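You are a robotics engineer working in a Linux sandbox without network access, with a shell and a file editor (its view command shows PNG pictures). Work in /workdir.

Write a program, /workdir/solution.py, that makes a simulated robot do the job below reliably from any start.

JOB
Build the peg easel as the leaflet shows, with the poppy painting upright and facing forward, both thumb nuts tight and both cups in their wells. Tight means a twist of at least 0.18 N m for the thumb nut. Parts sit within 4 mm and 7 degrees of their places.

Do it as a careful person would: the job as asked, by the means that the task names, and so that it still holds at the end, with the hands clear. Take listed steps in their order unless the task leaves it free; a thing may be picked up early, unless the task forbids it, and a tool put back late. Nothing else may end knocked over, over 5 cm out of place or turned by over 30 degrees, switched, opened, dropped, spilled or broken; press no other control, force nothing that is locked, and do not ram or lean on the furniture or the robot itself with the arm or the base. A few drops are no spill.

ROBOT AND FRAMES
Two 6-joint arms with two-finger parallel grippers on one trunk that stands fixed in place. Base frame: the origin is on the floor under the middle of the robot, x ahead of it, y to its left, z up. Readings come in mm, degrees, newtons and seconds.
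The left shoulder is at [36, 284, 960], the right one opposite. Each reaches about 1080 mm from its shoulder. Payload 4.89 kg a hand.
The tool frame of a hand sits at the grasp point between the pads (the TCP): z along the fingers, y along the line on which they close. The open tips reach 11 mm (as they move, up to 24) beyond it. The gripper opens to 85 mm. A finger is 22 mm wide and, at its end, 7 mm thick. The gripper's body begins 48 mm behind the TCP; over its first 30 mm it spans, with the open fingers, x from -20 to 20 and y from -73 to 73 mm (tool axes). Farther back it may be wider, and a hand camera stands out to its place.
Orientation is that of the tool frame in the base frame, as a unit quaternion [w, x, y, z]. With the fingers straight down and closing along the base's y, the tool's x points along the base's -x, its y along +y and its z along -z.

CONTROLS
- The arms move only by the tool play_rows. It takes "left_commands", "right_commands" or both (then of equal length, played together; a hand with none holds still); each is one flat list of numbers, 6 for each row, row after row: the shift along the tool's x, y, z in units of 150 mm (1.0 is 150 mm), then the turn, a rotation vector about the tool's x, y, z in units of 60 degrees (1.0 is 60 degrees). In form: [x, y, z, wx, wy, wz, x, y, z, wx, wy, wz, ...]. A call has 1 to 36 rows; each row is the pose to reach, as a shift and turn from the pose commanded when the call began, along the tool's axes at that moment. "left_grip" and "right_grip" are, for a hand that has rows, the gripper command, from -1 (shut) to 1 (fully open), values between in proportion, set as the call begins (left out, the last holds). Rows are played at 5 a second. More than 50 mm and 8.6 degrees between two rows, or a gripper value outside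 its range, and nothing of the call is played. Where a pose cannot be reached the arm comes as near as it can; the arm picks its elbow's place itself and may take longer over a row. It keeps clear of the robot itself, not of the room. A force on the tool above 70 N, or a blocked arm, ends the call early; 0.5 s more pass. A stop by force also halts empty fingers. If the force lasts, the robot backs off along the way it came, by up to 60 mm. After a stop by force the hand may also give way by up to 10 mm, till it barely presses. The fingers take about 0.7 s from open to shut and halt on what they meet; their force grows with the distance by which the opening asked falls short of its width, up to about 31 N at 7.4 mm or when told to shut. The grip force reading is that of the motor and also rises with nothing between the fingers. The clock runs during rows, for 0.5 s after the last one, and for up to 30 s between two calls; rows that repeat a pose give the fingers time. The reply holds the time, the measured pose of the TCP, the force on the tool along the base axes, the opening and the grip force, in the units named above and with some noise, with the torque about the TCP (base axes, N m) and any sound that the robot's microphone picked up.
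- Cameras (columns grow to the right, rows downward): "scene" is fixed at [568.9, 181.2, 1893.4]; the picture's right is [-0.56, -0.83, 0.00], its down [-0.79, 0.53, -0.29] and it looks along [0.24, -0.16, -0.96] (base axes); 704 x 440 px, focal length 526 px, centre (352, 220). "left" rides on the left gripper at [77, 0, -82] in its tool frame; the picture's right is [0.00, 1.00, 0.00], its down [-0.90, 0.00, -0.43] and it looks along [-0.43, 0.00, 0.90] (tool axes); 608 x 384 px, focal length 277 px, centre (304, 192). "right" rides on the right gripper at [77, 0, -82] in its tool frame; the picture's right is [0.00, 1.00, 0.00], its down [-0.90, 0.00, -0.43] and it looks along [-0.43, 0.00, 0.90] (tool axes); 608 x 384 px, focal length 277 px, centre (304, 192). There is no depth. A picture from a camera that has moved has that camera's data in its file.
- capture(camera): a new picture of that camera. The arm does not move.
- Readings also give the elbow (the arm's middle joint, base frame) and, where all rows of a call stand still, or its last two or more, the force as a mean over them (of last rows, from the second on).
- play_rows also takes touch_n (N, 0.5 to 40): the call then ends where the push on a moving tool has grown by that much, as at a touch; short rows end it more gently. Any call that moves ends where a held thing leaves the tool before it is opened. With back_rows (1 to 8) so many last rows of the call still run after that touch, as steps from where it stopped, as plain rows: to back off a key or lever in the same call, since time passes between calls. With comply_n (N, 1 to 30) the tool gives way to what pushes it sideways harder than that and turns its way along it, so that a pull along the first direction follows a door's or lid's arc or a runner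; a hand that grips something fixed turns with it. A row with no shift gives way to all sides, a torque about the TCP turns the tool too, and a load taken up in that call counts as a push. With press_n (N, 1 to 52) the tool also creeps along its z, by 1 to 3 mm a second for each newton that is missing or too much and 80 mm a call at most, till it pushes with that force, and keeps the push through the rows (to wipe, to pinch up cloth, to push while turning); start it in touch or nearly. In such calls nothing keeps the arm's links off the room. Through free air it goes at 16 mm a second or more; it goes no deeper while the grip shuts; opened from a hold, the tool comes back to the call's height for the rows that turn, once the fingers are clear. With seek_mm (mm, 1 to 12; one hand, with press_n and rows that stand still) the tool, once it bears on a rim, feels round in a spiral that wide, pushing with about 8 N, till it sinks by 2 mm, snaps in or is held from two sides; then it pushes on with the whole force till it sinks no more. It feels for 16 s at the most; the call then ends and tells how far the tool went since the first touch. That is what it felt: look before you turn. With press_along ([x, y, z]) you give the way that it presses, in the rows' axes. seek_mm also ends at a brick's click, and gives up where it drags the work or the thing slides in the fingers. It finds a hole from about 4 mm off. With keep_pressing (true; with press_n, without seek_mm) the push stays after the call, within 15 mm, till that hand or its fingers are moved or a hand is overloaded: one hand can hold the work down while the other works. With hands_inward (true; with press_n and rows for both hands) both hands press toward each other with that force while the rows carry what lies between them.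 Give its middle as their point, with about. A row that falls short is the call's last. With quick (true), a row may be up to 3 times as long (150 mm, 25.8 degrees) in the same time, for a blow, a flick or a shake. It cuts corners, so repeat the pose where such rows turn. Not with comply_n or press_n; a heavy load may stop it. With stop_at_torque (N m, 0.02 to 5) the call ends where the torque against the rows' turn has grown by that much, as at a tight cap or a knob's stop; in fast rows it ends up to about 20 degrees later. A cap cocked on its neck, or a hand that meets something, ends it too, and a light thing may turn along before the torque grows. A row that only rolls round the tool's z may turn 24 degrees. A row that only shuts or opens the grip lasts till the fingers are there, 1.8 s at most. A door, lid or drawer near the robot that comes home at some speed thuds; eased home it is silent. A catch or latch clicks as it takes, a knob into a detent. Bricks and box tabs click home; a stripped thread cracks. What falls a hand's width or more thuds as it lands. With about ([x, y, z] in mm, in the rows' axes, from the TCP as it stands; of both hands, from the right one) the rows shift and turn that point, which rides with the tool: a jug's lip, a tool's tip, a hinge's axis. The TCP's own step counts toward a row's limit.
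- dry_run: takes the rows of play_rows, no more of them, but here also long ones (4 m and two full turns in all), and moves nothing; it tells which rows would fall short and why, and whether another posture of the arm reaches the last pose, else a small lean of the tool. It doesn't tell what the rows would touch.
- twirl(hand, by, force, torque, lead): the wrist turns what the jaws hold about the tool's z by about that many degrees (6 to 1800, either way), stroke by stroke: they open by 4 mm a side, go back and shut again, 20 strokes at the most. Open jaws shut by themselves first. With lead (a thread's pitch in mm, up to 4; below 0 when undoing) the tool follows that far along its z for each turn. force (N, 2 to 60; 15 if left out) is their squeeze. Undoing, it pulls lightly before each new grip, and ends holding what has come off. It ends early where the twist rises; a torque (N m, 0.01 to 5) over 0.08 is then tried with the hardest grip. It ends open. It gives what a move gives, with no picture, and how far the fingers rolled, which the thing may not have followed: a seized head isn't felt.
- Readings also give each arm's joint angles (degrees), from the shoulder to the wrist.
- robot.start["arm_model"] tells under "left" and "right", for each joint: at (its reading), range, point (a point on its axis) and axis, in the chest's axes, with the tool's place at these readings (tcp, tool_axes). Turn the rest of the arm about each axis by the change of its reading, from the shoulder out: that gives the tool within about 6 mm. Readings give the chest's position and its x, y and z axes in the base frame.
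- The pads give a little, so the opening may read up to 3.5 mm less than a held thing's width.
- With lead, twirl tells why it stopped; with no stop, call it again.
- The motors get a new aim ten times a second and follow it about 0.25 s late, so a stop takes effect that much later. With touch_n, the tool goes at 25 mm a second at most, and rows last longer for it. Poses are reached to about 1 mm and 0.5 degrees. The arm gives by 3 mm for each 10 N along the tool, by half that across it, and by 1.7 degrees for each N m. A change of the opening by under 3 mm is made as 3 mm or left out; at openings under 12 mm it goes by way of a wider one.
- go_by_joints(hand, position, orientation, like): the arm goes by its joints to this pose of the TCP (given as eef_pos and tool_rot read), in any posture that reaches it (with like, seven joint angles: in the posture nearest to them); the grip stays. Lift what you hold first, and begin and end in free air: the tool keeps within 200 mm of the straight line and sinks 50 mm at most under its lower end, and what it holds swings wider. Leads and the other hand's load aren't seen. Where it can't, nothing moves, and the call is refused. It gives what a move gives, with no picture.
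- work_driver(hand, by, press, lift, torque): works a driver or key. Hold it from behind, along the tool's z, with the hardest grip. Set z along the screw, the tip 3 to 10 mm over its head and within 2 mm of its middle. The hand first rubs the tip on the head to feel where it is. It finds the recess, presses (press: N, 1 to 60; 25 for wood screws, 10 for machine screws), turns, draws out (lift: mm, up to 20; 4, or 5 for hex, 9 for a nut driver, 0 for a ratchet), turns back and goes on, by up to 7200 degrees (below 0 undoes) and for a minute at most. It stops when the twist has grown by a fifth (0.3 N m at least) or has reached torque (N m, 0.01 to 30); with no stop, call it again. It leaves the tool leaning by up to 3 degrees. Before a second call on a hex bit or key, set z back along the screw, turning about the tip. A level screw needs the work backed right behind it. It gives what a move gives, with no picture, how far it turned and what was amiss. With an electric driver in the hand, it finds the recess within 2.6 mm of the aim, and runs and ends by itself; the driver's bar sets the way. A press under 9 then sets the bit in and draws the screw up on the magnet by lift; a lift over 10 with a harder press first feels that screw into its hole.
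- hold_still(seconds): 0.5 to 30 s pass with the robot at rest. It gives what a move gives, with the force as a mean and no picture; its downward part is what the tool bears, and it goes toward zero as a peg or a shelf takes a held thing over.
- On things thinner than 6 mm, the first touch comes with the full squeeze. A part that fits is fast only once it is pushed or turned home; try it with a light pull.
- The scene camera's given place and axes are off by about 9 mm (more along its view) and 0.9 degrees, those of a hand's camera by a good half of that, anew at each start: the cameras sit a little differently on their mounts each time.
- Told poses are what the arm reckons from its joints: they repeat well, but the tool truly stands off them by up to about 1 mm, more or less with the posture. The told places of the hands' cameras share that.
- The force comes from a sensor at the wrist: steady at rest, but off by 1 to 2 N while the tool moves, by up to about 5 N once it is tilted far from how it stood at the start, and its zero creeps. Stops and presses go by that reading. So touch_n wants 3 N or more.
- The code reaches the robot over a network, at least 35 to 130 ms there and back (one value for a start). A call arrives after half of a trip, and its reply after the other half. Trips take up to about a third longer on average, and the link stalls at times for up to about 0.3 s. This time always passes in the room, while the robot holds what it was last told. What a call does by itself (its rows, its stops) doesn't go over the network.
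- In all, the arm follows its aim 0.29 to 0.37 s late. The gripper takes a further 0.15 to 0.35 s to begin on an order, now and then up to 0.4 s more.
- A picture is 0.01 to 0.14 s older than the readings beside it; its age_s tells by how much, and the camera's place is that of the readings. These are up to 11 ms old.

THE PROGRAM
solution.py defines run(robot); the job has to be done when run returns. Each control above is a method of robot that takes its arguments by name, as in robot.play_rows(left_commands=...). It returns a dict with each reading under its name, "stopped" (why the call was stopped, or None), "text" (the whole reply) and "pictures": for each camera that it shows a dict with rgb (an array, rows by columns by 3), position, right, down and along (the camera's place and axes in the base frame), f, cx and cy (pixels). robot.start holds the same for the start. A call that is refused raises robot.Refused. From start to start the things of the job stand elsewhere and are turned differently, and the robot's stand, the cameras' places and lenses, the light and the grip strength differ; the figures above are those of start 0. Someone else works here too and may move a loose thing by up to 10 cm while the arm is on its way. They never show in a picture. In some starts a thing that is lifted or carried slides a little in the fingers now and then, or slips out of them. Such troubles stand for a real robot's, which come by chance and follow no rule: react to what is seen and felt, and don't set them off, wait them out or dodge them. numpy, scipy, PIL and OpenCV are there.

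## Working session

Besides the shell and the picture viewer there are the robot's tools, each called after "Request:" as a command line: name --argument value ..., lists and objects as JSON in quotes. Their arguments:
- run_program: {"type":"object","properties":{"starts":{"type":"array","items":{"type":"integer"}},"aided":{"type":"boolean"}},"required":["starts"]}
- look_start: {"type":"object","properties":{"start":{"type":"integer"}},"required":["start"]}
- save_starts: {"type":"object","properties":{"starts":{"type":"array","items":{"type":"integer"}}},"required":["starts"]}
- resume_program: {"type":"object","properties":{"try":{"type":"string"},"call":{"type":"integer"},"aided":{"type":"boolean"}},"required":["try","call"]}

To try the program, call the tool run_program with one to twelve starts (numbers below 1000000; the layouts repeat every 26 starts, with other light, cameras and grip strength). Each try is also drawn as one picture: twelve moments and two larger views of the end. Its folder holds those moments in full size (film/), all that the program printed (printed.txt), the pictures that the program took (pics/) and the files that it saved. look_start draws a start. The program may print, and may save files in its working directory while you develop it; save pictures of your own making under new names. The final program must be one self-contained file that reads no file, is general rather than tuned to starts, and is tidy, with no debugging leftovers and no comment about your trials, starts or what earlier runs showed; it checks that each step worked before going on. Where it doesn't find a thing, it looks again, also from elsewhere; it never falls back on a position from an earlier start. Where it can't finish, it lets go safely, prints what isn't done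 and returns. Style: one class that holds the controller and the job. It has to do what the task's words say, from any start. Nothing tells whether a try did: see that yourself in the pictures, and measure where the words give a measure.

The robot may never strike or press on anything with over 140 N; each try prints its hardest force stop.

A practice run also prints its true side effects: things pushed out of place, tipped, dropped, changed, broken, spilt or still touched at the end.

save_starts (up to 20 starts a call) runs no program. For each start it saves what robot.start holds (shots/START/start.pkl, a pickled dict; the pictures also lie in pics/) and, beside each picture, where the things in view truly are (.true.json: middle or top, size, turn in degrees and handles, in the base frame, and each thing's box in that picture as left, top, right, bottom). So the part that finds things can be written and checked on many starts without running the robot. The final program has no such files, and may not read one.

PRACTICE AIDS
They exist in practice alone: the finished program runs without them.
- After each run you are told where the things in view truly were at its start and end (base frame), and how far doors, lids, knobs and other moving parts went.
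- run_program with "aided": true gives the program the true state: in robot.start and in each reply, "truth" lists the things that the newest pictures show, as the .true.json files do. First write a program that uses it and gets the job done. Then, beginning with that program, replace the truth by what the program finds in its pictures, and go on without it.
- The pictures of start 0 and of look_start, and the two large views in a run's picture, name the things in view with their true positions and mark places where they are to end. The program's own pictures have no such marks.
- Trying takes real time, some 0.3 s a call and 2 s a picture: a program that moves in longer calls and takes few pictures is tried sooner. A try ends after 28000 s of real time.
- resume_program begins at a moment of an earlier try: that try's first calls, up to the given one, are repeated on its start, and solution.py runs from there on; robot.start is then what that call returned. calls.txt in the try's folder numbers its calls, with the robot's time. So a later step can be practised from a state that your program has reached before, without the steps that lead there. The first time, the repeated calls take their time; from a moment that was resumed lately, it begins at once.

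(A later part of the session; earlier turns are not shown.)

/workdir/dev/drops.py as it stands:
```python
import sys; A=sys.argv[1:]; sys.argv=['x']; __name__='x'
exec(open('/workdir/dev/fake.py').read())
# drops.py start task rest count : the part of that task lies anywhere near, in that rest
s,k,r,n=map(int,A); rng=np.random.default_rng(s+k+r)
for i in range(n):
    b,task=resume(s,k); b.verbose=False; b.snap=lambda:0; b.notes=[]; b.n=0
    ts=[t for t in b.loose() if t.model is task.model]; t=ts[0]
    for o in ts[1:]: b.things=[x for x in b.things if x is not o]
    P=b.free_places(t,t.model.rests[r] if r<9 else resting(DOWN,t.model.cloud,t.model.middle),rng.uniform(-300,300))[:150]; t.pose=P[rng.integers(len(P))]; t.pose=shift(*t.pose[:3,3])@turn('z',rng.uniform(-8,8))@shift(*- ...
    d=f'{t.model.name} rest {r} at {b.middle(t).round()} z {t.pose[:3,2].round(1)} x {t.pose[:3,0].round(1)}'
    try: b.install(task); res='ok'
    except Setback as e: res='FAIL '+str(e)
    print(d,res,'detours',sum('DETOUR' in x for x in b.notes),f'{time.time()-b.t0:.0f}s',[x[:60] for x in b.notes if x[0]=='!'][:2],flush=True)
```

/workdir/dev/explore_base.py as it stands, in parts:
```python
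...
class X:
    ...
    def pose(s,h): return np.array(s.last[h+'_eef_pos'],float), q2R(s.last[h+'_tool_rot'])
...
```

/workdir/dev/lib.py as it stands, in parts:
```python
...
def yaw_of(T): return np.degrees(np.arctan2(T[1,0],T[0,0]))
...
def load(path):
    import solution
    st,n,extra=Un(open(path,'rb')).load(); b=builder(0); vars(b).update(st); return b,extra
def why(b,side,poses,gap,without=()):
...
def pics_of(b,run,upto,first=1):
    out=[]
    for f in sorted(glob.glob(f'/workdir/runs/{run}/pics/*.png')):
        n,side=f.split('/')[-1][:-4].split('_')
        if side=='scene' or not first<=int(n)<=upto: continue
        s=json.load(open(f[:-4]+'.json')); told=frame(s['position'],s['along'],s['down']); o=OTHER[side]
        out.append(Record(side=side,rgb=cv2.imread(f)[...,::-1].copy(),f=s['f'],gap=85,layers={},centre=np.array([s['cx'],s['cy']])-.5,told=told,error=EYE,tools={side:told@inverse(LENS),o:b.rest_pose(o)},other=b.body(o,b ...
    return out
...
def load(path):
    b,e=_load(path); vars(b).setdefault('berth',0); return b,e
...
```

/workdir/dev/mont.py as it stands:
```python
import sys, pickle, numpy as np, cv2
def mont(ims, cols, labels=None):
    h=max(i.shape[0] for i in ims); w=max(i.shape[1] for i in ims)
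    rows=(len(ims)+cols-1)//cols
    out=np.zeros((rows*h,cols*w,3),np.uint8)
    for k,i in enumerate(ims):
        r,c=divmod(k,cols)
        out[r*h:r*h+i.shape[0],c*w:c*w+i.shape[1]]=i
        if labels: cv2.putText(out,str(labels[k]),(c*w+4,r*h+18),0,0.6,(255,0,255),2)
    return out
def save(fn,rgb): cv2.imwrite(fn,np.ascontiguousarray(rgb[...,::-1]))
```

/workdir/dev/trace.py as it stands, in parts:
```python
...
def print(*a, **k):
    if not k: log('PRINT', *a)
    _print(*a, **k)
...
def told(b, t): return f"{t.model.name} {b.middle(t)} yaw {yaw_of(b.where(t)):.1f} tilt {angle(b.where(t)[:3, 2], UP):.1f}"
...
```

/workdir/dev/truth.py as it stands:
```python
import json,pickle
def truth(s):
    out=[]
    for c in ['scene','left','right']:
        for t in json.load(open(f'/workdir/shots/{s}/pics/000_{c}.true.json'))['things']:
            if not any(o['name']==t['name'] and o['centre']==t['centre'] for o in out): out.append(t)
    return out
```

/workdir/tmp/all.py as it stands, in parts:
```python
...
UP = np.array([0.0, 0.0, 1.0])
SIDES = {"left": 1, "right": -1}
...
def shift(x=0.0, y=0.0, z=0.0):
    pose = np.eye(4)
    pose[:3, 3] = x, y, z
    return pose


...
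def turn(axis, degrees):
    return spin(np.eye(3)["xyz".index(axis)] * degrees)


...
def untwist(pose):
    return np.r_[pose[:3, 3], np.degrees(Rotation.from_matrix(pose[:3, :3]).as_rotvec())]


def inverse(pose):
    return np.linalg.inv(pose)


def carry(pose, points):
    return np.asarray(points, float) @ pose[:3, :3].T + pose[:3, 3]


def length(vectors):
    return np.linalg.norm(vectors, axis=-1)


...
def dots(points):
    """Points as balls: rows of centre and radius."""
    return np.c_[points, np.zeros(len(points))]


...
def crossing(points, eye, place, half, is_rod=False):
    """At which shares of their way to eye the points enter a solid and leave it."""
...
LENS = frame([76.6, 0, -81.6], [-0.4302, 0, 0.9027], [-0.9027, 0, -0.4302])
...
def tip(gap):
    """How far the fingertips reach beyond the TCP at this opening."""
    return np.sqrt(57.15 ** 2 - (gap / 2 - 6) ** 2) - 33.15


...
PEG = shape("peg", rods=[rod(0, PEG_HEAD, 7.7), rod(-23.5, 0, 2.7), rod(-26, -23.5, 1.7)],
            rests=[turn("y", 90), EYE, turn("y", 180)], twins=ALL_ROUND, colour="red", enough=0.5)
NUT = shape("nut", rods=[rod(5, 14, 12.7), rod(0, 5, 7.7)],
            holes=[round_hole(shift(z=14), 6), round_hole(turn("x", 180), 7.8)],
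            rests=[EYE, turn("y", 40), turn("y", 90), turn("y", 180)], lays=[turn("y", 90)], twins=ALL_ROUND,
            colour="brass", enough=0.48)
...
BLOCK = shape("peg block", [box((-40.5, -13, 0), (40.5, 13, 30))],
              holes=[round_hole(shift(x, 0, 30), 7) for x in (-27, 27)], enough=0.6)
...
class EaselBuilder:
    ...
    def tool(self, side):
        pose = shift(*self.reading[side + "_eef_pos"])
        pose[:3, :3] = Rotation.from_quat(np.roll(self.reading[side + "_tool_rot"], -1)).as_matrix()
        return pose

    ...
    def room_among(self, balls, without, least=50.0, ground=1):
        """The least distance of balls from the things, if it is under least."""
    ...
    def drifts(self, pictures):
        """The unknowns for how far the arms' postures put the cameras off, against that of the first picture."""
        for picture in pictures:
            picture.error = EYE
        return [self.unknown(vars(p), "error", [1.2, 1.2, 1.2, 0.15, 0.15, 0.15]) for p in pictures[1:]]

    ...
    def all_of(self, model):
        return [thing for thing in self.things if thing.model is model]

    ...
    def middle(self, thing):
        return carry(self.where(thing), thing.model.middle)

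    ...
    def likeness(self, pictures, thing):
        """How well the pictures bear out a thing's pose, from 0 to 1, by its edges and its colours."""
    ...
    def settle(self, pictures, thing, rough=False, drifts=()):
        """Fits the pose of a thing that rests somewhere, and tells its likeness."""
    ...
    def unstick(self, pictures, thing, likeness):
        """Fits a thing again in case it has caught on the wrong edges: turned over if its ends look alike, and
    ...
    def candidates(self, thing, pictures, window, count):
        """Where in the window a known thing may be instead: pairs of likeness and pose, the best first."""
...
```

View /workdir/tmp/v1.png

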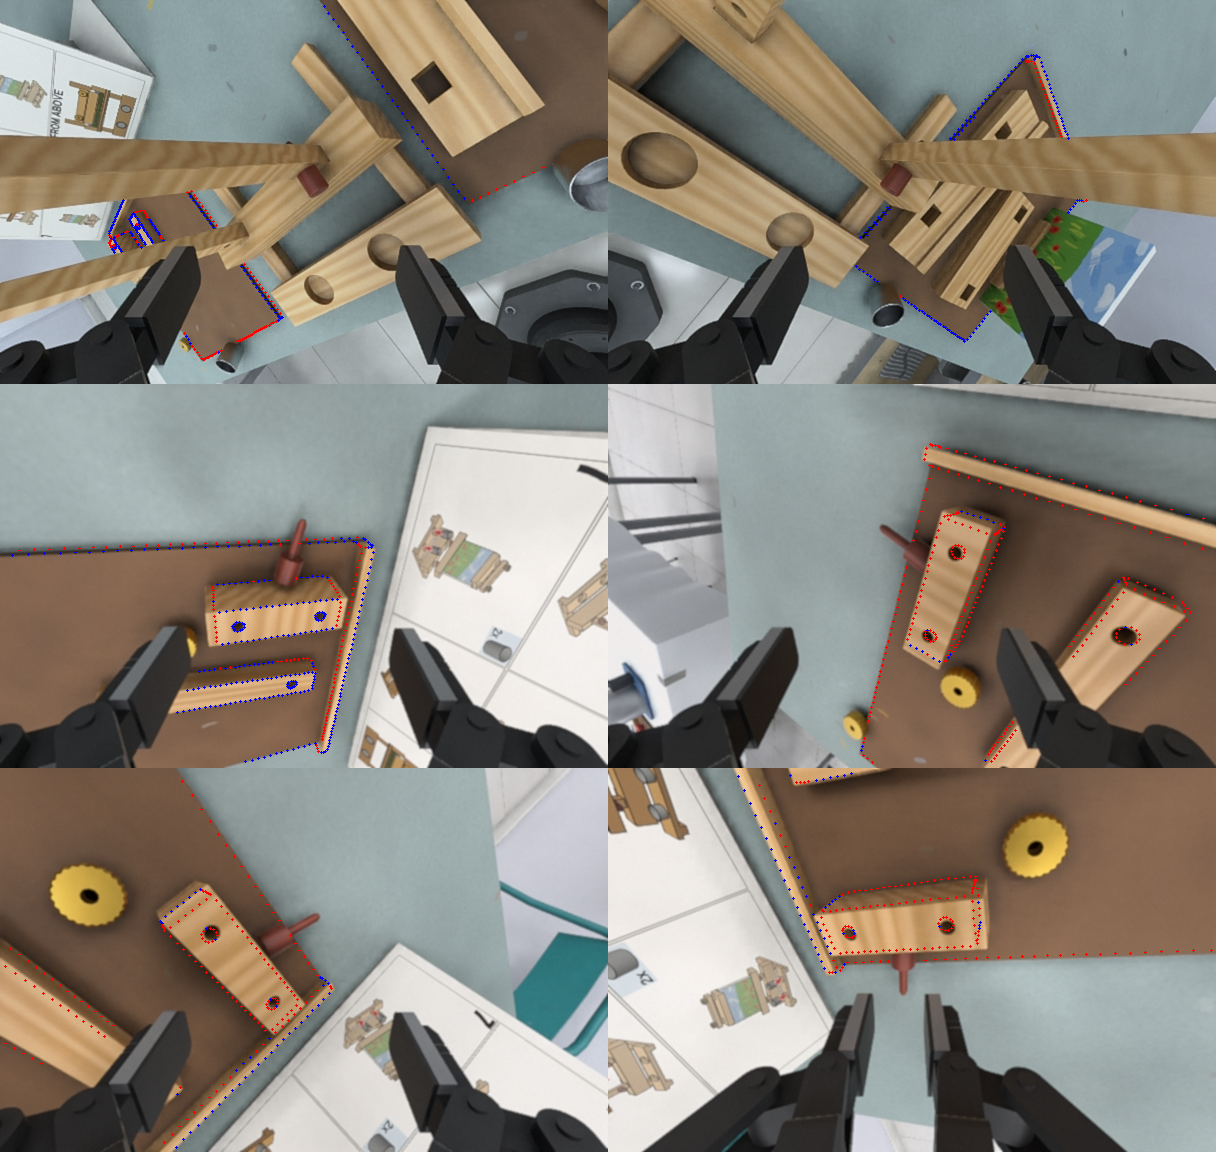

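```bash
cd /workdir; export OMP_NUM_THREADS=1 OPENBLAS_NUM_THREADS=1; cat src/30_see.py; cat > tmp/a2.py <<'E'
exec(open('/workdir/dev/lib.py').read())
b,_=load('runs/064_start5011/c0235_recover.pkl')
peg=[t for t in b.all_of(PEG) if t.seat is None][0]
print('peg after last look',b.middle(peg),peg.pose[:3,2])
print('aim',b.aim['left'][:3,3],b.aim['left'][:3,2])
goal=b.aim['left']@shift(z=60); print('goal',goal[:3,3])
print(why(b,'left',[goal],23,[peg]))
print({s:untwist(b.mount[s]) for s in SIDES},{s:untwist(b.trim[s]) for s in SIDES})
print(b.reading['text'])
print([ (t['name'],t['centre'],t['yaw']) for t in b.reading.get('truth',[])])
E
python3 tmp/a2.py
```

```text
    # ------------------------------------------------------------ pictures and edge fitting

    def capture(self, side):
        """A picture of a hand's camera; the hand's aim is set to where the camera's place says it is."""
        shot = self.call("capture", camera=side)["pictures"][side]
        told, other = frame(shot["position"], shot["along"], shot["down"]) @ self.trim[side], OTHER[side]
        self.aim[side] = told @ inverse(LENS)
        return Record(side=side, rgb=np.asarray(shot["rgb"]), f=shot["f"], gap=self.gap(side), layers={},
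                      centre=np.array([shot["cx"], shot["cy"]]) - 0.5, told=told, error=EYE, tools=dict(self.aim),
                      read=self.tool(side) @ LENS, other=self.body(other, self.aim[other], self.gap(other)))

    def trim_cameras(self, pictures):
        """Takes out a steady offset between the place that a camera tells and the one that its hand's pose gives."""
        for side in SIDES:
            own = [picture for picture in pictures if picture.side == side]
            slopes = np.reshape([np.c_[p.told[:3, :3], np.eye(3)] for p in own], (-1, 6))
            errors = np.ravel([(p.read - p.told)[:3, 3] for p in own])
            offset = np.linalg.solve(slopes.T @ slopes + np.diag([0.02] * 3 + [0.2] * 3), slopes.T @ errors)[:3]
            if length(offset) > 0.9:
                self.trim[side], self.aim[side] = shift(*offset), self.tool(side)
                for picture in own:
                    picture.told = picture.told @ self.trim[side]

    def balance_cameras(self, pictures):
        """Takes out each camera's colour cast and dimness, by the table's top: it is bluer than what lies on it."""
        x, y = self.grid(self.window() + [[120, 0], [-70, 0]], 10.0)
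        points = np.c_[x.ravel(), y.ravel(), np.full(x.size, self.table.height)]
        for side in {picture.side for picture in pictures}:
            colours = np.vstack([self.shown_at(p, "colours", points)[self.in_sight(p, points)]
                                 for p in pictures if p.side == side])
            order = np.argsort((colours[:, 2] + 4) / (colours[:, 0] + 4))
            gains = TABLE_COLOUR / np.median(colours[order[len(order) * 3 // 4:]], axis=0)
            self.gains[side] = gains / min(gains[1], 1)
        for picture in pictures:
            picture.layers.clear()

    def lens(self, picture):
        return picture.told @ self.mount[picture.side] @ picture.error

    def layer(self, picture, name):
        """A picture prepared for one purpose: how much it shows of some colour, or a mask of the fingers or of the
        backdrop (the floor and wide grey faces, against which a cup's colour tells nothing)."""
        if name not in picture.layers:
            if name == "fingers":
                mask = finger_mask(picture.gap, LENS @ self.mount[picture.side], picture)
                image = cv2.dilate(mask, np.ones((7, 7), np.uint8))
            elif name == "backdrop":
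                lens, pixels = self.lens(picture), np.dstack(np.indices(picture.rgb.shape[:2])[::-1])
                sights = np.dstack([(pixels - picture.centre) / picture.f, np.ones(pixels.shape[:2])]) @ lens[:3, :3].T
                depths = (lens[2, 3] - self.table.height) / np.maximum(-sights[..., 2], 0.01)
                ahead = lens[0, 3] + sights[..., 0] * depths
                grey = np.uint8(self.layer(picture, "metal") > 0.4)
                wide = cv2.morphologyEx(grey, cv2.MORPH_OPEN, np.ones((61, 61), np.uint8))
                image = np.float32(cv2.dilate(wide | (ahead < (self.table.near or 0)), np.ones((5, 5), np.uint8)))
            else:
                image = cv2.GaussianBlur(balanced(picture.rgb, self.gains[picture.side]), (0, 0), 0.7)
                r, g, b = cv2.split(image + 4)
                if name == "red":
                    image = np.clip(13 * (r - 2 * g + b) / (r + g + b) - 0.75, 0, 1)
                elif name == "brass":
                    glare = (g > 0.955 * r) & (r > 0.93 * g) & (g > 190) & (b < 0.9 * g)
                    image = np.maximum(np.clip(10 * (g - b) / (g + b) - 2.2, 0, 1) * (r > 0.9 * g), glare)
                elif name in ("wood", "board"):
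                    image = r + g - 1.6 * b
                elif name == "metal":
                    r, g, b = cv2.split(np.log(cv2.GaussianBlur(image, (0, 0), 1.0) + 8))
                    pink, warm = (r + b) / 2 - g, r - b
                    table = min(np.percentile(np.r_[0, pink[(warm < 0.15) & (g > 4.6)]], 25), -0.04)
                    image = np.float32(np.clip(60 * (pink - table - 0.022), 0, 1) * np.clip(12 * (0.24 - warm), 0, 1))
                elif name == "rim":
                    image = np.maximum(b - cv2.GaussianBlur(b, (0, 0), 1.6), 0)
                elif name == "canvas":
                    image = b
            picture.layers[name] = image
        return picture.layers[name]

    def shown_at(self, picture, name, points):
        return sample(self.layer(picture, name), project(picture, self.lens(picture), points[None])[0])[0]

    def pose_in(self, picture, thing):
        for side, held in self.held.items():
            if held is thing:
                return picture.tools[side] @ thing.grip
        return self.where(thing)

    def unblocked(self, eye, points, balls, poses):
        """Which points can be seen from eye past an arm's balls and past things, given as pairs of model and pose."""
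        rays = points - eye
        balls = balls[(balls[:, 3] > 3) & (length(balls[:, :3] - eye) - balls[:, 3] < length(rays).max(initial=0))]
        along = np.clip(rays @ (balls[:, :3] - eye).T / (rays ** 2).sum(1)[:, None], 0, 1)
        free = (length(eye + along[..., None] * rays[:, None] - balls[:, :3]) > balls[:, 3] + 1).all(1)
        for model, pose in poses:
            middle = carry(pose, model.middle) - eye
            along = np.clip(rays @ middle / (rays ** 2).sum(1), 0, 1)
            if model is not BOARD and (length(along[:, None] * rays - middle) < model.radius).any():
                for place, half, is_rod in model.solids:
                    free &= ~hidden(points, eye, pose @ place, half, is_rod)
        return free

    def in_sight(self, picture, points, without=None, border=4):
        """Which points the picture shows, hidden neither by an arm nor by a thing other than without."""
        lens = self.lens(picture)
        pixels, depth = project(picture, lens, points)
        size = np.array(picture.rgb.shape[1::-1])
        seen = (depth > 25) & (depth < 650) & ((pixels > border) & (pixels < size - 1 - border)).all(-1)
        u, v = np.int32(np.clip(pixels, 0, size - 1) + 0.5).T
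        seen &= self.layer(picture, "fingers")[v, u] == 0
        if seen.any():
            poses = [(t.model, self.pose_in(picture, t)) for t in self.things if t is not without]
            seen[seen] = self.unblocked(lens[:3, 3], points[seen], picture.other, poses)
        return seen

    def match(self, picture, thing, reach, slack=0):
        """The edges of the picture within reach pixels of a thing's outline, shifted as a whole by up to slack."""
        pose, lens, model = self.pose_in(picture, thing), self.lens(picture), thing.model
        points, tangents, out, kinds = outline(model, carry(inverse(pose), lens[:3, 3]), picture.f)
        world = carry(pose, points)
        is_floor = (kinds == 0) & (model is CUP and 2 in kinds)
        seen = self.in_sight(picture, world + 20 * is_floor[:, None] * unit(lens[:3, 3] - world), thing)
        if seen.sum() < 5:
            return None
        points, world, kinds = points[seen], world[seen], kinds[seen]
        pixels = project(picture, lens, world)[0]
        along = unit(project(picture, lens, carry(pose, points + tangents[seen]))[0] - pixels)
        normals = along[:, ::-1] * [1, -1]
        outward = project(picture, lens, carry(pose, points + out[seen]))[0] - pixels
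        normals *= np.where((outward * normals).sum(1) < 0, -1, 1)[:, None]
        steps = np.arange(-reach - slack - 2, reach + slack + 2.1, 0.5)
        spots = pixels[:, None] + steps[:, None] * normals[:, None]

        def slope(name):
            profile = sum(sample(self.layer(picture, name), spots + k * along[:, None]) for k in (-0.8, 0.8))
            return (profile[:, :-2] - profile[:, 2:]) / 2

        colours = slope("colours")
        strength = length(colours)
        if model.colour == "wood":
            strength *= np.where((colours @ [1, 1, -1.6] < 0) & (kinds[:, None] > 0), 0.4, 1)
        elif model.colour in ("red", "brass"):
            tinted = np.clip(cv2.blur(slope(model.colour), (7, 1)) * 8, 0.3, 2)
            strength *= np.choose(kinds[:, None], [1, tinted, colours.sum(2) > 0])
        shiny = model is CUP and pose[2, 2] > 0.6 and 2 in kinds
        if shiny:
            strength = np.where(kinds[:, None] == 2, 2 * sample(self.layer(picture, "rim"), spots)[:, 1:-1], strength)
        steps, rows = steps[1:-1], np.arange(len(points))
        centres = np.zeros(len(points))
        if slack:
            shifts = np.indices((2 * slack + 1,) * 2).reshape(2, -1).T - slack
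            shifts = shifts[length(shifts) <= slack]
            soft = cv2.blur(np.float32(strength / (strength + 20)), (5, 1))
            votes = soft[rows, np.int32(np.round((shifts @ normals.T - steps[0]) * 2))].mean(1)
            centres = normals @ shifts[np.argmax(votes * (1 - 0.1 * length(shifts) / slack))]
        inner = strength[:, 1:-1]
        peaks = (inner >= strength[:, :-2]) & (inner > strength[:, 2:])
        best = 1 + np.argmax(peaks * inner * np.exp(-((steps[1:-1] - centres[:, None]) / reach) ** 2), axis=1)
        before, top, after = (strength[rows, best + k] for k in (-1, 0, 1))
        offsets = steps[best] + np.clip(0.25 * (after - before) / np.maximum(2 * top - before - after, 1e-3), -1, 1)
        found = peaks[rows, best - 1] & (top > 6) & (np.abs(offsets - centres) < reach + 0.5)
        worth = np.choose(kinds, [0.4, 0.1, 1.0] if shiny else [0.4, 0.5, 0.7] if model is CUP else [0.5, 1.0, 2.5])
        raised = (world[:, 2] > self.table.height + BOARD_THICKNESS + 3) | (model is BOARD)
        return Record(picture=picture, thing=thing, points=points, normals=normals, offsets=offsets,
                      pixels=pixels + offsets[:, None] * normals, weights=found * np.minimum(top / 18, 1),
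                      worth=worth * np.where(raised, 1, 0.3))

    def unknown(self, owner, key, spread, pivot=EYE):
        """An unknown of a fit: the pose owner[key] may be off by about spread (mm, degrees) in the axes of pivot."""
        return Record(owner=owner, key=key, spread=np.array(spread, float), pivot=pivot, start=owner[key],
                      x=np.zeros(6), thing=None)

    def freedom(self, thing, spread, pivot=None):
        """The unknown for a thing's grip, seat or pose, as it is held, mounted or loose."""
        if self.is_held(thing):
            key, middle = "grip", shift(z=12)
        elif thing.seat is not None:
            key, middle = "seat", thing.seat
        else:
            key, middle = "pose", shift(*carry(thing.pose, thing.model.middle))
        unknown = self.unknown(vars(thing), key, spread, middle if pivot is None else pivot)
        unknown.thing = thing
        return unknown

    def drifts(self, pictures):
        """The unknowns for how far the arms' postures put the cameras off, against that of the first picture."""
        for picture in pictures:
            picture.error = EYE
        return [self.unknown(vars(p), "error", [1.2, 1.2, 1.2, 0.15, 0.15, 0.15]) for p in pictures[1:]]

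    def residuals(self, match, unknowns):
        """Pixel errors of matched edges and their slopes over the unknowns."""
        picture, thing = match.picture, match.thing
        pose, lens = self.pose_in(picture, thing), self.lens(picture)
        world = carry(pose, match.points)
        pixels, depth = project(picture, lens, world)
        errors = ((pixels - match.pixels) * match.normals).sum(1)
        inward = -((pixels - picture.centre) * match.normals).sum(1)
        push = np.c_[match.normals * picture.f, inward] / depth[:, None] @ lens[:3, :3].T
        slopes = np.zeros((len(errors), 6 * len(unknowns)))
        for k, unknown in enumerate(unknowns):
            if unknown.owner is vars(picture) or unknown.key == picture.side:
                sign, pivot = -1, lens
            elif unknown.thing is thing:
                sign, pivot = 1, pose @ inverse(getattr(thing, unknown.key)) @ unknown.pivot @ shift(*unknown.x[:3])
            elif unknown.thing is not None and unknown.thing.model is BASE and thing.seat is not None:
                sign, pivot = 1, unknown.pivot @ shift(*unknown.x[:3])
            else:
                continue
            lever = np.radians(np.cross(world - pivot[:3, 3], push))
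            slopes[:, 6 * k:6 * k + 6] = sign * np.c_[push @ pivot[:3, :3], lever @ pivot[:3, :3]]
        return errors, slopes

    def fit(self, pictures, unknowns, reaches=(5, 3, 2, 1.5), slack=0, also=()):
        """Adjusts the unknowns till the outlines of their things (and of also) lie on the pictures' edges."""
        things = [u.thing for u in unknowns if u.thing] + list(also)
        prior = np.concatenate([0.5 / u.spread for u in unknowns]) ** 2
        for stage, reach in enumerate(reaches):
            matches = [self.match(p, t, reach, 0 if stage else slack) for p in pictures for t in things]
            matches = [m for m in matches if m]
            if not matches:
                break
            trust = np.concatenate([m.weights for m in matches])
            for scale in (2 + slack * (not stage), 0.6, 0.35, 0.35):
                errors, slopes = (np.concatenate(p) for p in zip(*(self.residuals(m, unknowns) for m in matches)))
                weighted = slopes.T * trust / (1 + (errors / (scale * reach)) ** 2) ** 2
                x = np.concatenate([u.x for u in unknowns])
                x -= np.linalg.solve(weighted @ slopes + np.diag(prior), weighted @ errors + prior * x)
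                for unknown, part in zip(unknowns, x.reshape(-1, 6)):
                    unknown.x = part
                    step = unknown.pivot @ twist(part) @ inverse(unknown.pivot)
                    unknown.owner[unknown.key] = step @ unknown.start if unknown.thing else unknown.start @ step
        for side, thing in self.held.items():
            if thing:
                thing.pose = self.aim[side] @ thing.grip

    def agreement(self, pictures, thing, tolerance=1.0):
        """The share of a thing's outline that lies on edges of the pictures, and how many points tell."""
        hits, total = 0.0, 0.0
        for match in filter(None, (self.match(picture, thing, 2.5) for picture in pictures)):
            hits += (match.worth * match.weights * np.exp(-(match.offsets / (1.3 * tolerance)) ** 4)).sum()
            total += match.worth.sum()
        return hits / (total + 3), total
peg after last look [952.9  375.76 752.78] [-0.24 -0.97  0.02]
aim [928.16 360.45 829.15] [ 0.28  0.09 -0.95]
goal [945.23 365.74 771.87]
(np.float64(-7.8), 'parts board', 0, array([11., 18., 24.]), np.float64(0.0))
{'left': array([ 5.08,  0.57,  1.35, -0.15,  0.4 , -0.16]), 'right': array([ 4.13,  0.52, -2.15,  0.19, -0.43,  0.33])} {'left': array([0., 0., 0., 0., 0., 0.]), 'right': array([0., 0., 0., 0., 0., 0.])}
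t: 484.4
left_eef_pos: [927.6, 359.9, 828.5]
left_tool_rot: [0.142, -0.619, 0.771, -0.054]
left_force: [0.7, -0.3, 0.0]
left_torque: [0.07, 0.04, -0.02]
left_finger_gap: 22.8
left_gripper_force: 0.1
left_joint angles: [-3.7, 54.5, 0.0, 62.3, 133.7, 94.3, 73.2]
left_elbow: [405.9, 435.1, 1207.0]
right_eef_pos: [769.5, -84.6, 903.8]
right_tool_rot: [0.216, 0.886, 0.384, 0.143]
right_force: [0.5, 0.3, 0.0]
right_torque: [-0.11, 0.04, 0.01]
right_finger_gap: 84.9
right_gripper_force: 0.1
right_joint angles: [22.8, 41.5, 0.0, 78.5, 137.9, 114.5, 152.0]
right_elbow: [317.0, -304.2, 1278.0]
left joints allow a turn about the tool's z of: [240.0, -100.0]
chest position: [-0.2, 0.0, 960.0]
chest axes: [[1.0, 0.0, 0.0001], [0.0, 1.0, 0.0], [-0.0001, 0.0, 1.0]]
[('easel base', [805.0, -44.0, 770.0], -91.0), ('easel upright', [840.0, -104.0, 892.0], -91.0), ('easel peg', [819.0, -104.0, 815.0], -93.0), ('dipper cup', [701.0, 252.0, 759.0], -58.0), ('easel upright', [841.0, 16.0, 892.0], -91.0), ('easel peg', [952.0, 374.0, 754.0], -13.0), ('dipper cup', [704.0, -225.0, 758.0], 159.0), ('canvas ledge', [867.0, -209.0, 760.0], -5.0), ('poppy field painting', [852.0, -393.0, 811.0], 175.0), ('top canvas holder', [824.0, -300.0, 757.0], -177.0), ('head rail', [897.0, 256.0, 754.0], 176.0), ('thumb nut', [873.0, 308.0, 753.0], -81.0), ('thumb nut', [754.0, 383.0, 747.0], 119.0), ('upright parts board', [860.0, 245.0, 758.0], -90.0), ('peg easel leaflet', [1142.0, 246.0, 873.0], -87.0), ('ledge parts board', [860.0, -298.0, 753.0], -95.0)]
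```

```bash
cd /workdir; export OMP_NUM_THREADS=1; cat > tmp/sheet.py <<'E'
import sys,glob,cv2,numpy as np
run,lo,hi=sys.argv[1],int(sys.argv[2]),int(sys.argv[3]); side=sys.argv[4] if len(sys.argv)>4 else ''
cols=int(sys.argv[5]) if len(sys.argv)>5 else 5
ims=[]
for f in sorted(glob.glob(f'/workdir/runs/{run}/pics/*{side}.png'),key=lambda f:int(f.split('/')[-1].split('_')[0])):
    n=int(f.split('/')[-1].split('_')[0])
    if lo<=n<=hi and 'scene' not in f:
        w=1520//cols; im=cv2.resize(cv2.imread(f),(w,w*384//608),interpolation=cv2.INTER_AREA); cv2.putText(im,f.split('/')[-1][:-4],(4,14),0,.5,(0,255,255),1); ims.append(im)
while len(ims)%cols: ims.append(np.zeros_like(ims[0]))
cv2.imwrite('/workdir/tmp/v1.png',np.vstack([np.hstack(ims[i:i+cols]) for i in range(0,len(ims),cols)])); print(len(ims))
E
python3 tmp/sheet.py 063_start5000 200 420 left 6
```

```text
36
```

View /workdir/tmp/v1.png

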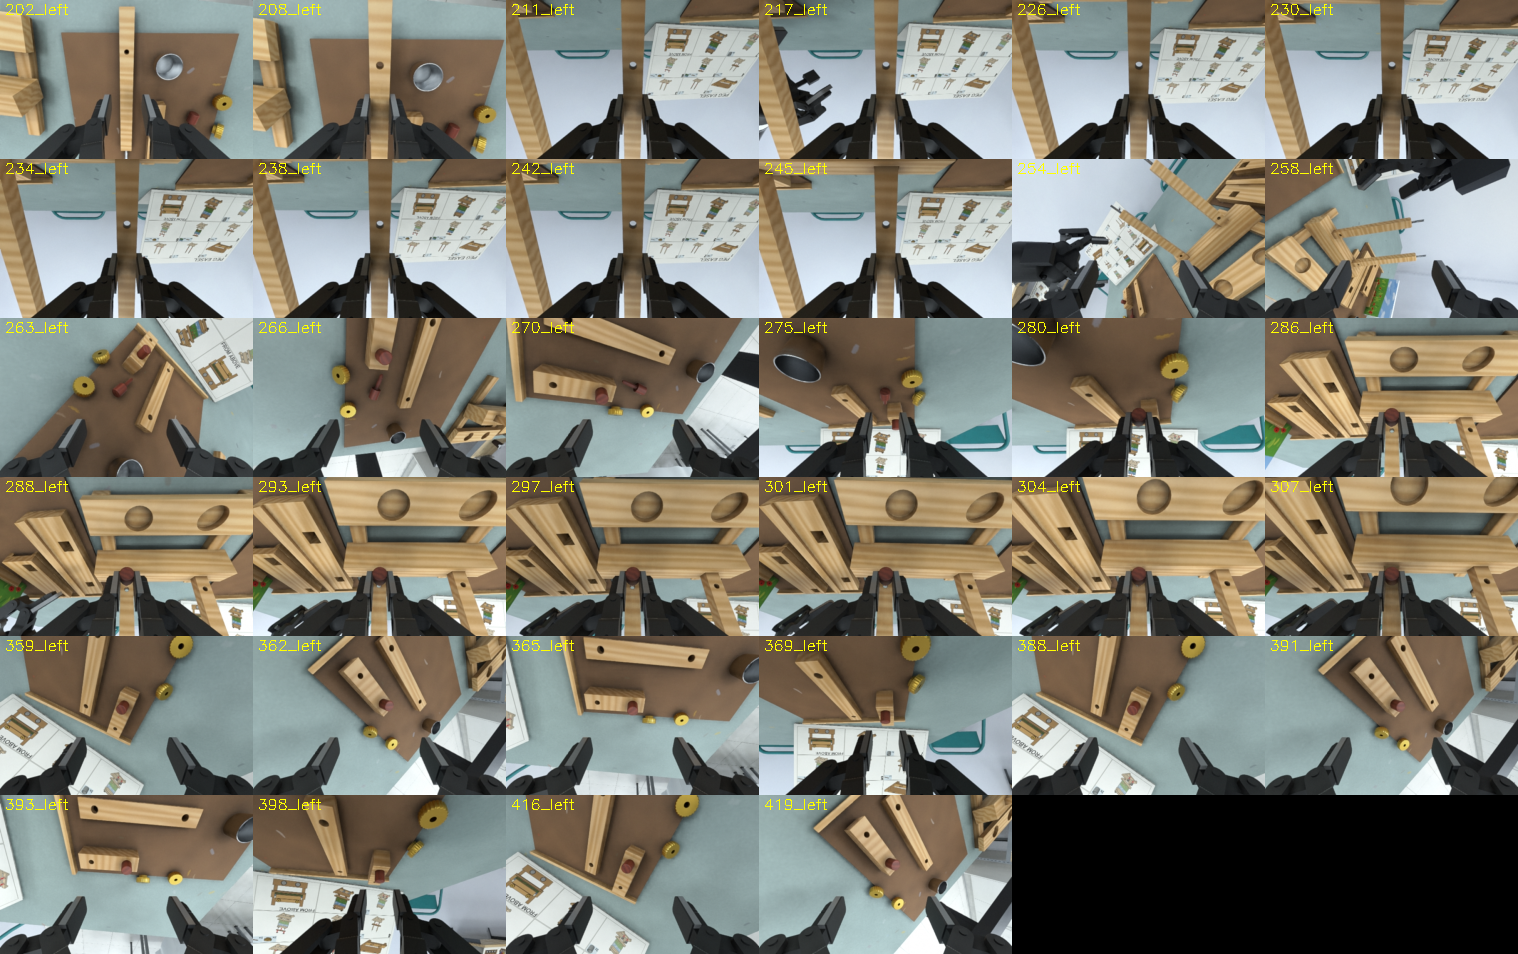

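```bash
cd /workdir; export OMP_NUM_THREADS=1 OPENBLAS_NUM_THREADS=1; ls runs/064_start5000/*.pkl | head -8; grep -n -E "inspect left peg|grasp left peg|last look peg|grip like" runs/064_start5000/log.txt | sed -n 5,16p | cut -c1-220; cat > tmp/a3.py <<'E'
exec(open('/workdir/dev/lib.py').read())
f=sorted(glob.glob('runs/064_start5000/c*_install.pkl'))[3]; print(f)
b,_=load(f)
peg=[t for t in b.all_of(PEG) if t.seat is None][0]
print('stock peg',b.middle(peg),peg.pose[:3,2], 'block', b.middle(b.all_of(BLOCK)[0]))
P={p.n:p for p in pics_of(b,'063_start5000',520,340) if p.side=='left'}
print(list(P))
for ns,last in (((359,362,365),369),((388,391,393),398)):
    Q=[P[n] for n in ns]
    best=b.unstick(Q,peg,b.settle(Q,peg,rough=True)); print('settled',best,b.middle(peg),peg.pose[:3,2])
    if best<0.8:
        window = b.middle(peg)[:2] + [[-30, -30], [30, 30]]
        for l,pose in b.candidates(peg,Q,window,2):
            print('  cand',round(l,2),carry(pose,PEG.middle),pose[:3,2])
            if l>best: best,peg.pose=l,pose
    p=P[last]; tool=p.told@inverse(LENS)@shift(z=60); print('tool goal',tool[:3,3],tool[:3,2],'tip',carry(tool,[0,0,24]))
    p.gap=30
    R=[p]+Q; b.settle(R,peg,drifts=b.drifts(R)); print('last',b.middle(peg),peg.pose[:3,2],[round(b.likeness([q],peg),2) for q in R])
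E
python3 tmp/a3.py
```

```text
runs/064_start5000/c0054_move.pkl
runs/064_start5000/c0054_stock.pkl
runs/064_start5000/c0077_install.pkl
runs/064_start5000/c0145_install.pkl
runs/064_start5000/c0189_install.pkl
runs/064_start5000/c0263_install.pkl
runs/064_start5000/c0337_move.pkl
runs/064_start5000/c0395_install.pkl
74:[196] inspect left peg [802.1  226.44 754.11] yaw 138.7 tilt 89.9 like 0.82 3
75:[196] grasp left peg cost 4.4 open 30 tip [0.31 0.   3.5 ] z [-0.82  0.   -0.57] x [-0.57  0.    0.82] 
76:[200]   last look peg [0.76 0.8  0.79 0.76] points 53
79:[205]   grip like 0.63 change [ 0.02 -0.16 -0.    0.06 -0.68 -0.06]
80:[210]   grip like 0.66 change [-0.09  0.02 -0.05  0.11 -0.13  0.19]
113:[271] inspect left peg [853.3  240.9  772.13] yaw -119.1 tilt 0.3 like 0.82 3
114:[271] grasp left peg cost 8.7 open 30 tip [0.  0.  3.5] z [-0.34  0.   -0.94] x [ 0.94  0.   -0.34] 
115:[274]   last look peg [0.83 0.83 0.71 0.81] points 41
118:[279]   grip like 0.66 change [ 0.2  -0.25  0.18  0.25 -0.3  -0.03]
119:[286]   grip like 0.74 change [ 0.21  0.07  0.19 -0.05  0.02  0.  ]
197:[410]   grip like 0.87 change [-0.05  0.11  0.31  0.28  0.4  -0.2 ]
199:[413]   grip like 0.9 change [-0.32  0.02  0.24  0.05 -0.07 -0.  ]
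runs/064_start5000/c0263_install.pkl
stock peg [853.75 241.13 772.55] [-0.03 -0.01  1.  ] block [875.9  243.29 761.04]
[359, 362, 365, 369, 388, 391, 393, 398, 416, 419, 421, 425, 442, 445, 447, 450, 456, 462, 465, 472, 476, 479, 483, 491, 493, 503, 507]
settled 0.8279670486688451 [853.65 241.23 771.59] [-0.02  0.01  1.  ]
tool goal [839.32 241.32 797.37] [ 0.66  0.   -0.75] tip [855.14 241.39 779.32]
last [853.92 240.95 771.78] [-0.02  0.01  1.  ] [np.float64(0.84), np.float64(0.82), np.float64(0.71), np.float64(0.81)]
settled 0.8225939310635499 [853.85 241.99 771.63] [-0.03  0.01  1.  ]
tool goal [839.18 237.56 796.78] [ 0.64  0.17 -0.75] tip [854.56 241.56 778.79]
last [854.17 241.51 771.6 ] [-0.03  0.01  1.  ] [np.float64(0.84), np.float64(0.82), np.float64(0.73), np.float64(0.79)]
```

```bash
cd /workdir; export OMP_NUM_THREADS=1; ls runs/063_start5010/pics/*.png | sed 's/.*\///' | sort -n | tail -3; python3 tmp/sheet.py 063_start5010 780 1020 left 6
```

```text
1217_right.png
1219_left.png
1221_left.png
42
```

View /workdir/tmp/v1.png

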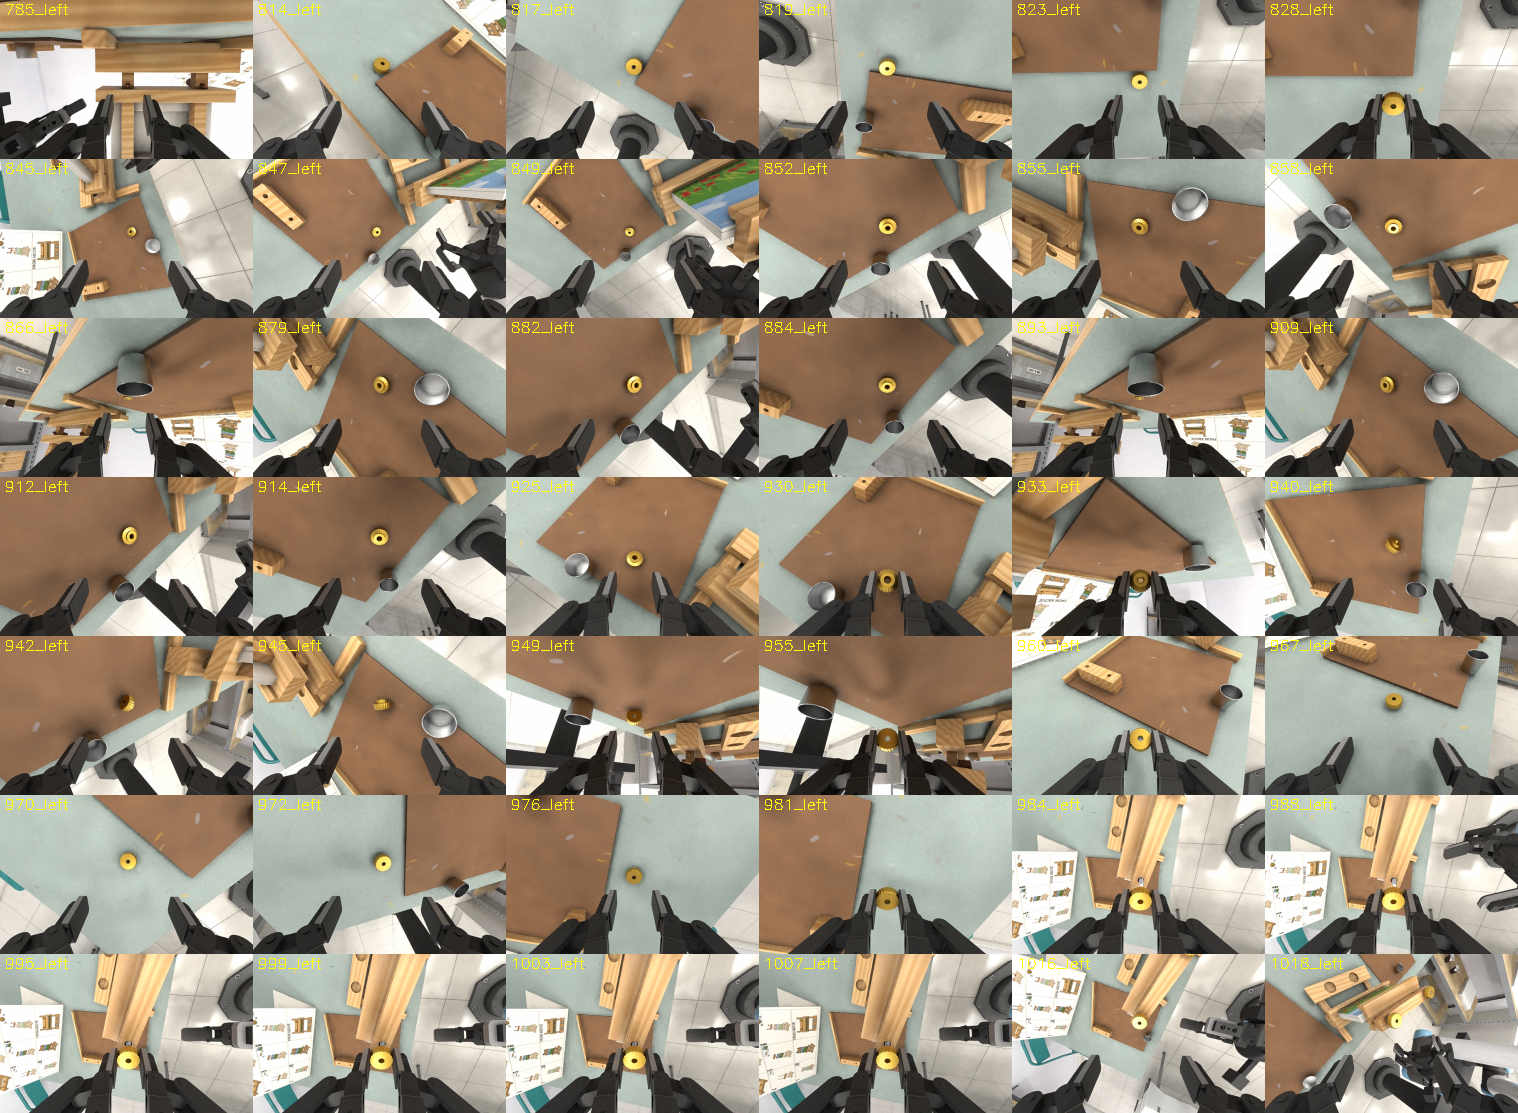

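```bash
cd /workdir; export OMP_NUM_THREADS=1 OPENBLAS_NUM_THREADS=1; cat dev/sub.py; cat tmp/drops.py; cat > tmp/a4.py <<'E'
exec(open('/workdir/dev/lib.py').read())
b,_=load('runs/062_start2014/c0807_recover.pkl')
print('base',b.base.pose[:3,3],yaw_of(b.base.pose),b.table)
nut=[t for t in b.all_of(NUT) if t.seat is None]
for n in nut: print(carry(inverse(b.base.pose),b.middle(n)),n.pose[:3,2])
nut=min(nut,key=lambda t:length(b.middle(t)-b.base.pose[:3,3]))
thing=nut;model=NUT
place, half, is_rod = model.solids[0]
points, bulk = carry(thing.pose, model.cloud) + 3 * UP, carry(thing.pose, place[:3, 3])
top = bulk + 99 * UP * crossing(bulk[None], bulk + 99 * UP, thing.pose @ place, half, is_rod)[1]
print('top',top, 'room',b.room_among(dots(points), [thing]))
y0=yaw_of(b.base.pose)
for side in SIDES:
  for tilt in (0,6,12,18,25):
    for yaw in (90,-90):
      for s in (1,-1):
        tool = shift(*top + 0.2 * abs(tilt) * UP) @ turn("z", y0+yaw) @ turn("y", 180 + s*tilt) @ shift(z=-tip(0))
        if tool[0,2]<=0.01: print(side,tilt*s,yaw,why(b,side,[tool,tool@shift(z=-50)],0,[thing]))
E
python3 tmp/a4.py
```

```text
def sub(p,a,b,n=1):
    p='/workdir/src/'+p; s=open(p).read(); assert a in s,(p,a); open(p,'w').write(s.replace(a,b) if n==0 else s.replace(a,b,n))
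def swap(p,start,end,new):
    p='/workdir/src/'+p; s=open(p).read(); a=s.index(start); b=s.index(end,a+1) if end else len(s); open(p,'w').write(s[:a]+new+s[b:])
import re,glob,numpy as np
n=0;runs=0
for d in sorted(glob.glob('runs/0[3-6]*_start*')):
    try: L=open(d+'/log.txt').read().split('\n')
    except: continue
    if not any(' stock ' in l for l in L): continue
    runs+=1; base=None; drop=None; out=[]
    for l in L:
        m=re.search(r'inspect \w+ base \[([^\]]*)\] yaw (\S+)',l)
        if m: base=(np.array(m.group(1).split(),float),float(m.group(2)))
        if 'SETBACK' in l and ('left the tool' in l or 'left the fingers' in l): drop=True
        m=re.search(r'found (\w+) \[([^\]]*)\]',l)
        if m and drop and base:
            p=np.array(m.group(2).split(),float); a=np.radians(base[1]); q=p-base[0]
            x,y=q[0]*np.cos(a)+q[1]*np.sin(a),-q[0]*np.sin(a)+q[1]*np.cos(a)
            out.append(m.group(1)[:3]+(f'({x:.0f},{y:.0f},{p[2]-740:.0f})' if max(abs(x),abs(y))<135 else '')); drop=None; n+=1
        if 'cannot be found' in l and 'SETBACK' in l and drop: out.append('LOST '+l.split('the ')[1][:4]); drop=None
    v=[l for l in L if 'VERDICT' in l]
    if out: print(d[5:],' '.join(out),'FAILED' if v and 'FAILED' in v[0] else '')
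print(n,runs)
base [ 827.17 -121.73  739.55] 76.31831479305329 namespace(height=740.0, near=np.float64(709.7211054395141), far=np.float64(1091.721105439514))
[-67.49 -29.66  10.68] [-0.33  0.61  0.72]
[412.52  -1.76  10.7 ] [-0.03  0.68  0.73]
top [ 839.19 -192.8   758.21] room 0.18875099947334134
left 0 90 reach [-99. -99.] [  30.   86.    0.   86.   90. -163.]
left 0 90 reach [-99. -99.] [  30.   86.    0.   86.   90. -163.]
left 0 -90 reach [-99. -99.] [30. 86.  0. 86. 90. 17.]
left 0 -90 reach [-99. -99.] [30. 86.  0. 86. 90. 17.]
left -6 90 reach [-99. -99.] [  30.   85.    0.   80.   88. -164.]
left 6 -90 reach [-99. -99.] [30. 85.  0. 80. 88. 16.]
left -12 90 reach [-99. -99.] [  30.   85.    0.   74.   87. -164.]
left 12 -90 reach [-99. -99.] [30. 85.  0. 74. 87. 16.]
left -18 90 reach [-99. -99.] [  29.   85.    0.   68.   85. -165.]
left 18 -90 reach [-99. -99.] [29. 85.  0. 68. 85. 15.]
left -25 90 reach [-99. -99.] [  29.   85.    0.   61.   84. -166.]
left 25 -90 reach [-99. -99.] [29. 85.  0. 61. 84. 14.]
right 0 90 (np.float64(-44.6), 'rail', 0, array([ -94.,   35., -242.]), np.float64(70.0))
right 0 90 (np.float64(-44.6), 'rail', 0, array([ -94.,   35., -242.]), np.float64(70.0))
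right 0 -90 (np.float64(-44.6), 'rail', 0, array([  94.,  -35., -242.]), np.float64(70.0))
right 0 -90 (np.float64(-44.6), 'rail', 0, array([  94.,  -35., -242.]), np.float64(70.0))
right -6 90 (np.float64(-38.8), 'rail', 0, array([ -94.,   34., -242.]), np.float64(70.0))
right 6 -90 (np.float64(-38.8), 'rail', 0, array([  94.,  -34., -242.]), np.float64(70.0))
right -12 90 (np.float64(-22.6), 'rail', 0, array([-118.,   40., -242.]), np.float64(68.0))
right 12 -90 (np.float64(-23.0), 'upright', 0, array([ 84.,   7., -98.]), np.float64(23.0))
right -18 90 (np.float64(-2.5), 'rail', 0, array([-119.,   38., -242.]), np.float64(68.0))
right 18 -90 (np.float64(-24.0), 'painting', 0, array([ 84.,   7., -98.]), np.float64(23.0))
right -25 90 reach [  0. -99.] [   4.   81.    0.   57.   83. -164.]
right 25 -90 reach [  0. -99.] [ 4. 81.  0. 57. 83. 16.]
```

```bash
cd /workdir; grep -E "left the tool|found|=== install|inspect right base|inspect left base" runs/062_start2014/log.txt | cut -c1-230 | tail -24; python3 tmp/drops.py
```

```text
[671]     r  {} pos [789.2 257.8 886.6] F [ 0.9  0.6 -2.1] T [ 0.01 -0.04 -0.01] gap 0.0 stopped in row 5 (right hand): the held thing left the tool 
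[671] SETBACK in travel : the right arm was stopped: stopped in row 5 (right hand): the held thing left the tool; the commanded pose is now the measured one
[671] PRINT Setback: the right arm was stopped: stopped in row 5 (right hand): the held thing left the tool; the commanded pose is now the measured one.
[683] inspect right base [ 827.43 -121.85  768.99] yaw 76.4 tilt 0.1 like 0.88 2
[690]   found nut [798.65 262.38 752.87] yaw -138.8 tilt 9.2
[690] === install nut t 1443.9 real 1762
[736]     r  {} pos [ 850.6 -360.   813.3] F [-0.3  0.4 -0.8] T [-0.09 -0.04 -0.01] gap 0.0 stopped in row 4 (right hand): the held thing left the tool 
[747] inspect right base [ 827.46 -121.89  769.19] yaw 76.4 tilt 0.1 like 0.87 2
[756]   found nut [ 843.99 -328.7   752.27] yaw 0.2 tilt 2.8
[756] === install nut t 1612.2 real 1931
[775]     r  {} pos [ 858.7 -192.2  994.7] F [ 1.   0.9 -1.1] T [-0.02  0.11  0.01] gap 0.0 stopped in row 13 (right hand): the held thing left the tool heard: thud {'heard': 'thud'}
[775] SETBACK in travel : the right arm was stopped: stopped in row 13 (right hand): the held thing left the tool; the commanded pose is now the measured one
[775] PRINT Setback: the right arm was stopped: stopped in row 13 (right hand): the held thing left the tool; the commanded pose is now the measured one.
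[786] inspect right base [ 827.41 -121.82  769.03] yaw 76.3 tilt 0.1 like 0.86 2
[799]   found nut [ 839.95 -193.94  749.76] yaw 62.2 tilt 43.3
[799] === install nut t 1743.4 real 2109
[817] inspect right base [ 827.43 -121.75  769.06] yaw 76.5 tilt 0.1 like 0.88 2
[817] === install nut t 1795.7 real 2162
[839] inspect right base [ 827.46 -121.76  769.01] yaw 76.4 tilt 0.1 like 0.87 2
[839] === install nut t 1860.0 real 2227
[861] inspect right base [ 827.51 -121.77  769.2 ] yaw 76.4 tilt 0.1 like 0.88 2
[861] === install nut t 1922.3 real 2281
[884] inspect right base [ 827.47 -122.    769.05] yaw 76.3 tilt 0.1 like 0.86 2
[884] === install nut t 1986.6 real 2347
035_start35 hol rai 
035_start36 hol nut cup 
035_start38 nut 
035_start41 hol nut nut 
035_start46 nut 
036_start58 nut 
036_start66 upr upr 
040_start52 upr upr rai rai 
041_start59 hol nut nut nut(124,55,7) FAILED
041_start63 nut 
041_start67 peg 
041_start71 cup 
054_start59 rai nut 
054_start65 hol nut 
054_start70 upr rai 
061_start2001 pai 
061_start2007 peg 
062_start2011 hol 
062_start2014 nut nut nut(-67,-29,10) FAILED
062_start2016 hol peg peg 
062_start2018 led led 
41 85
```

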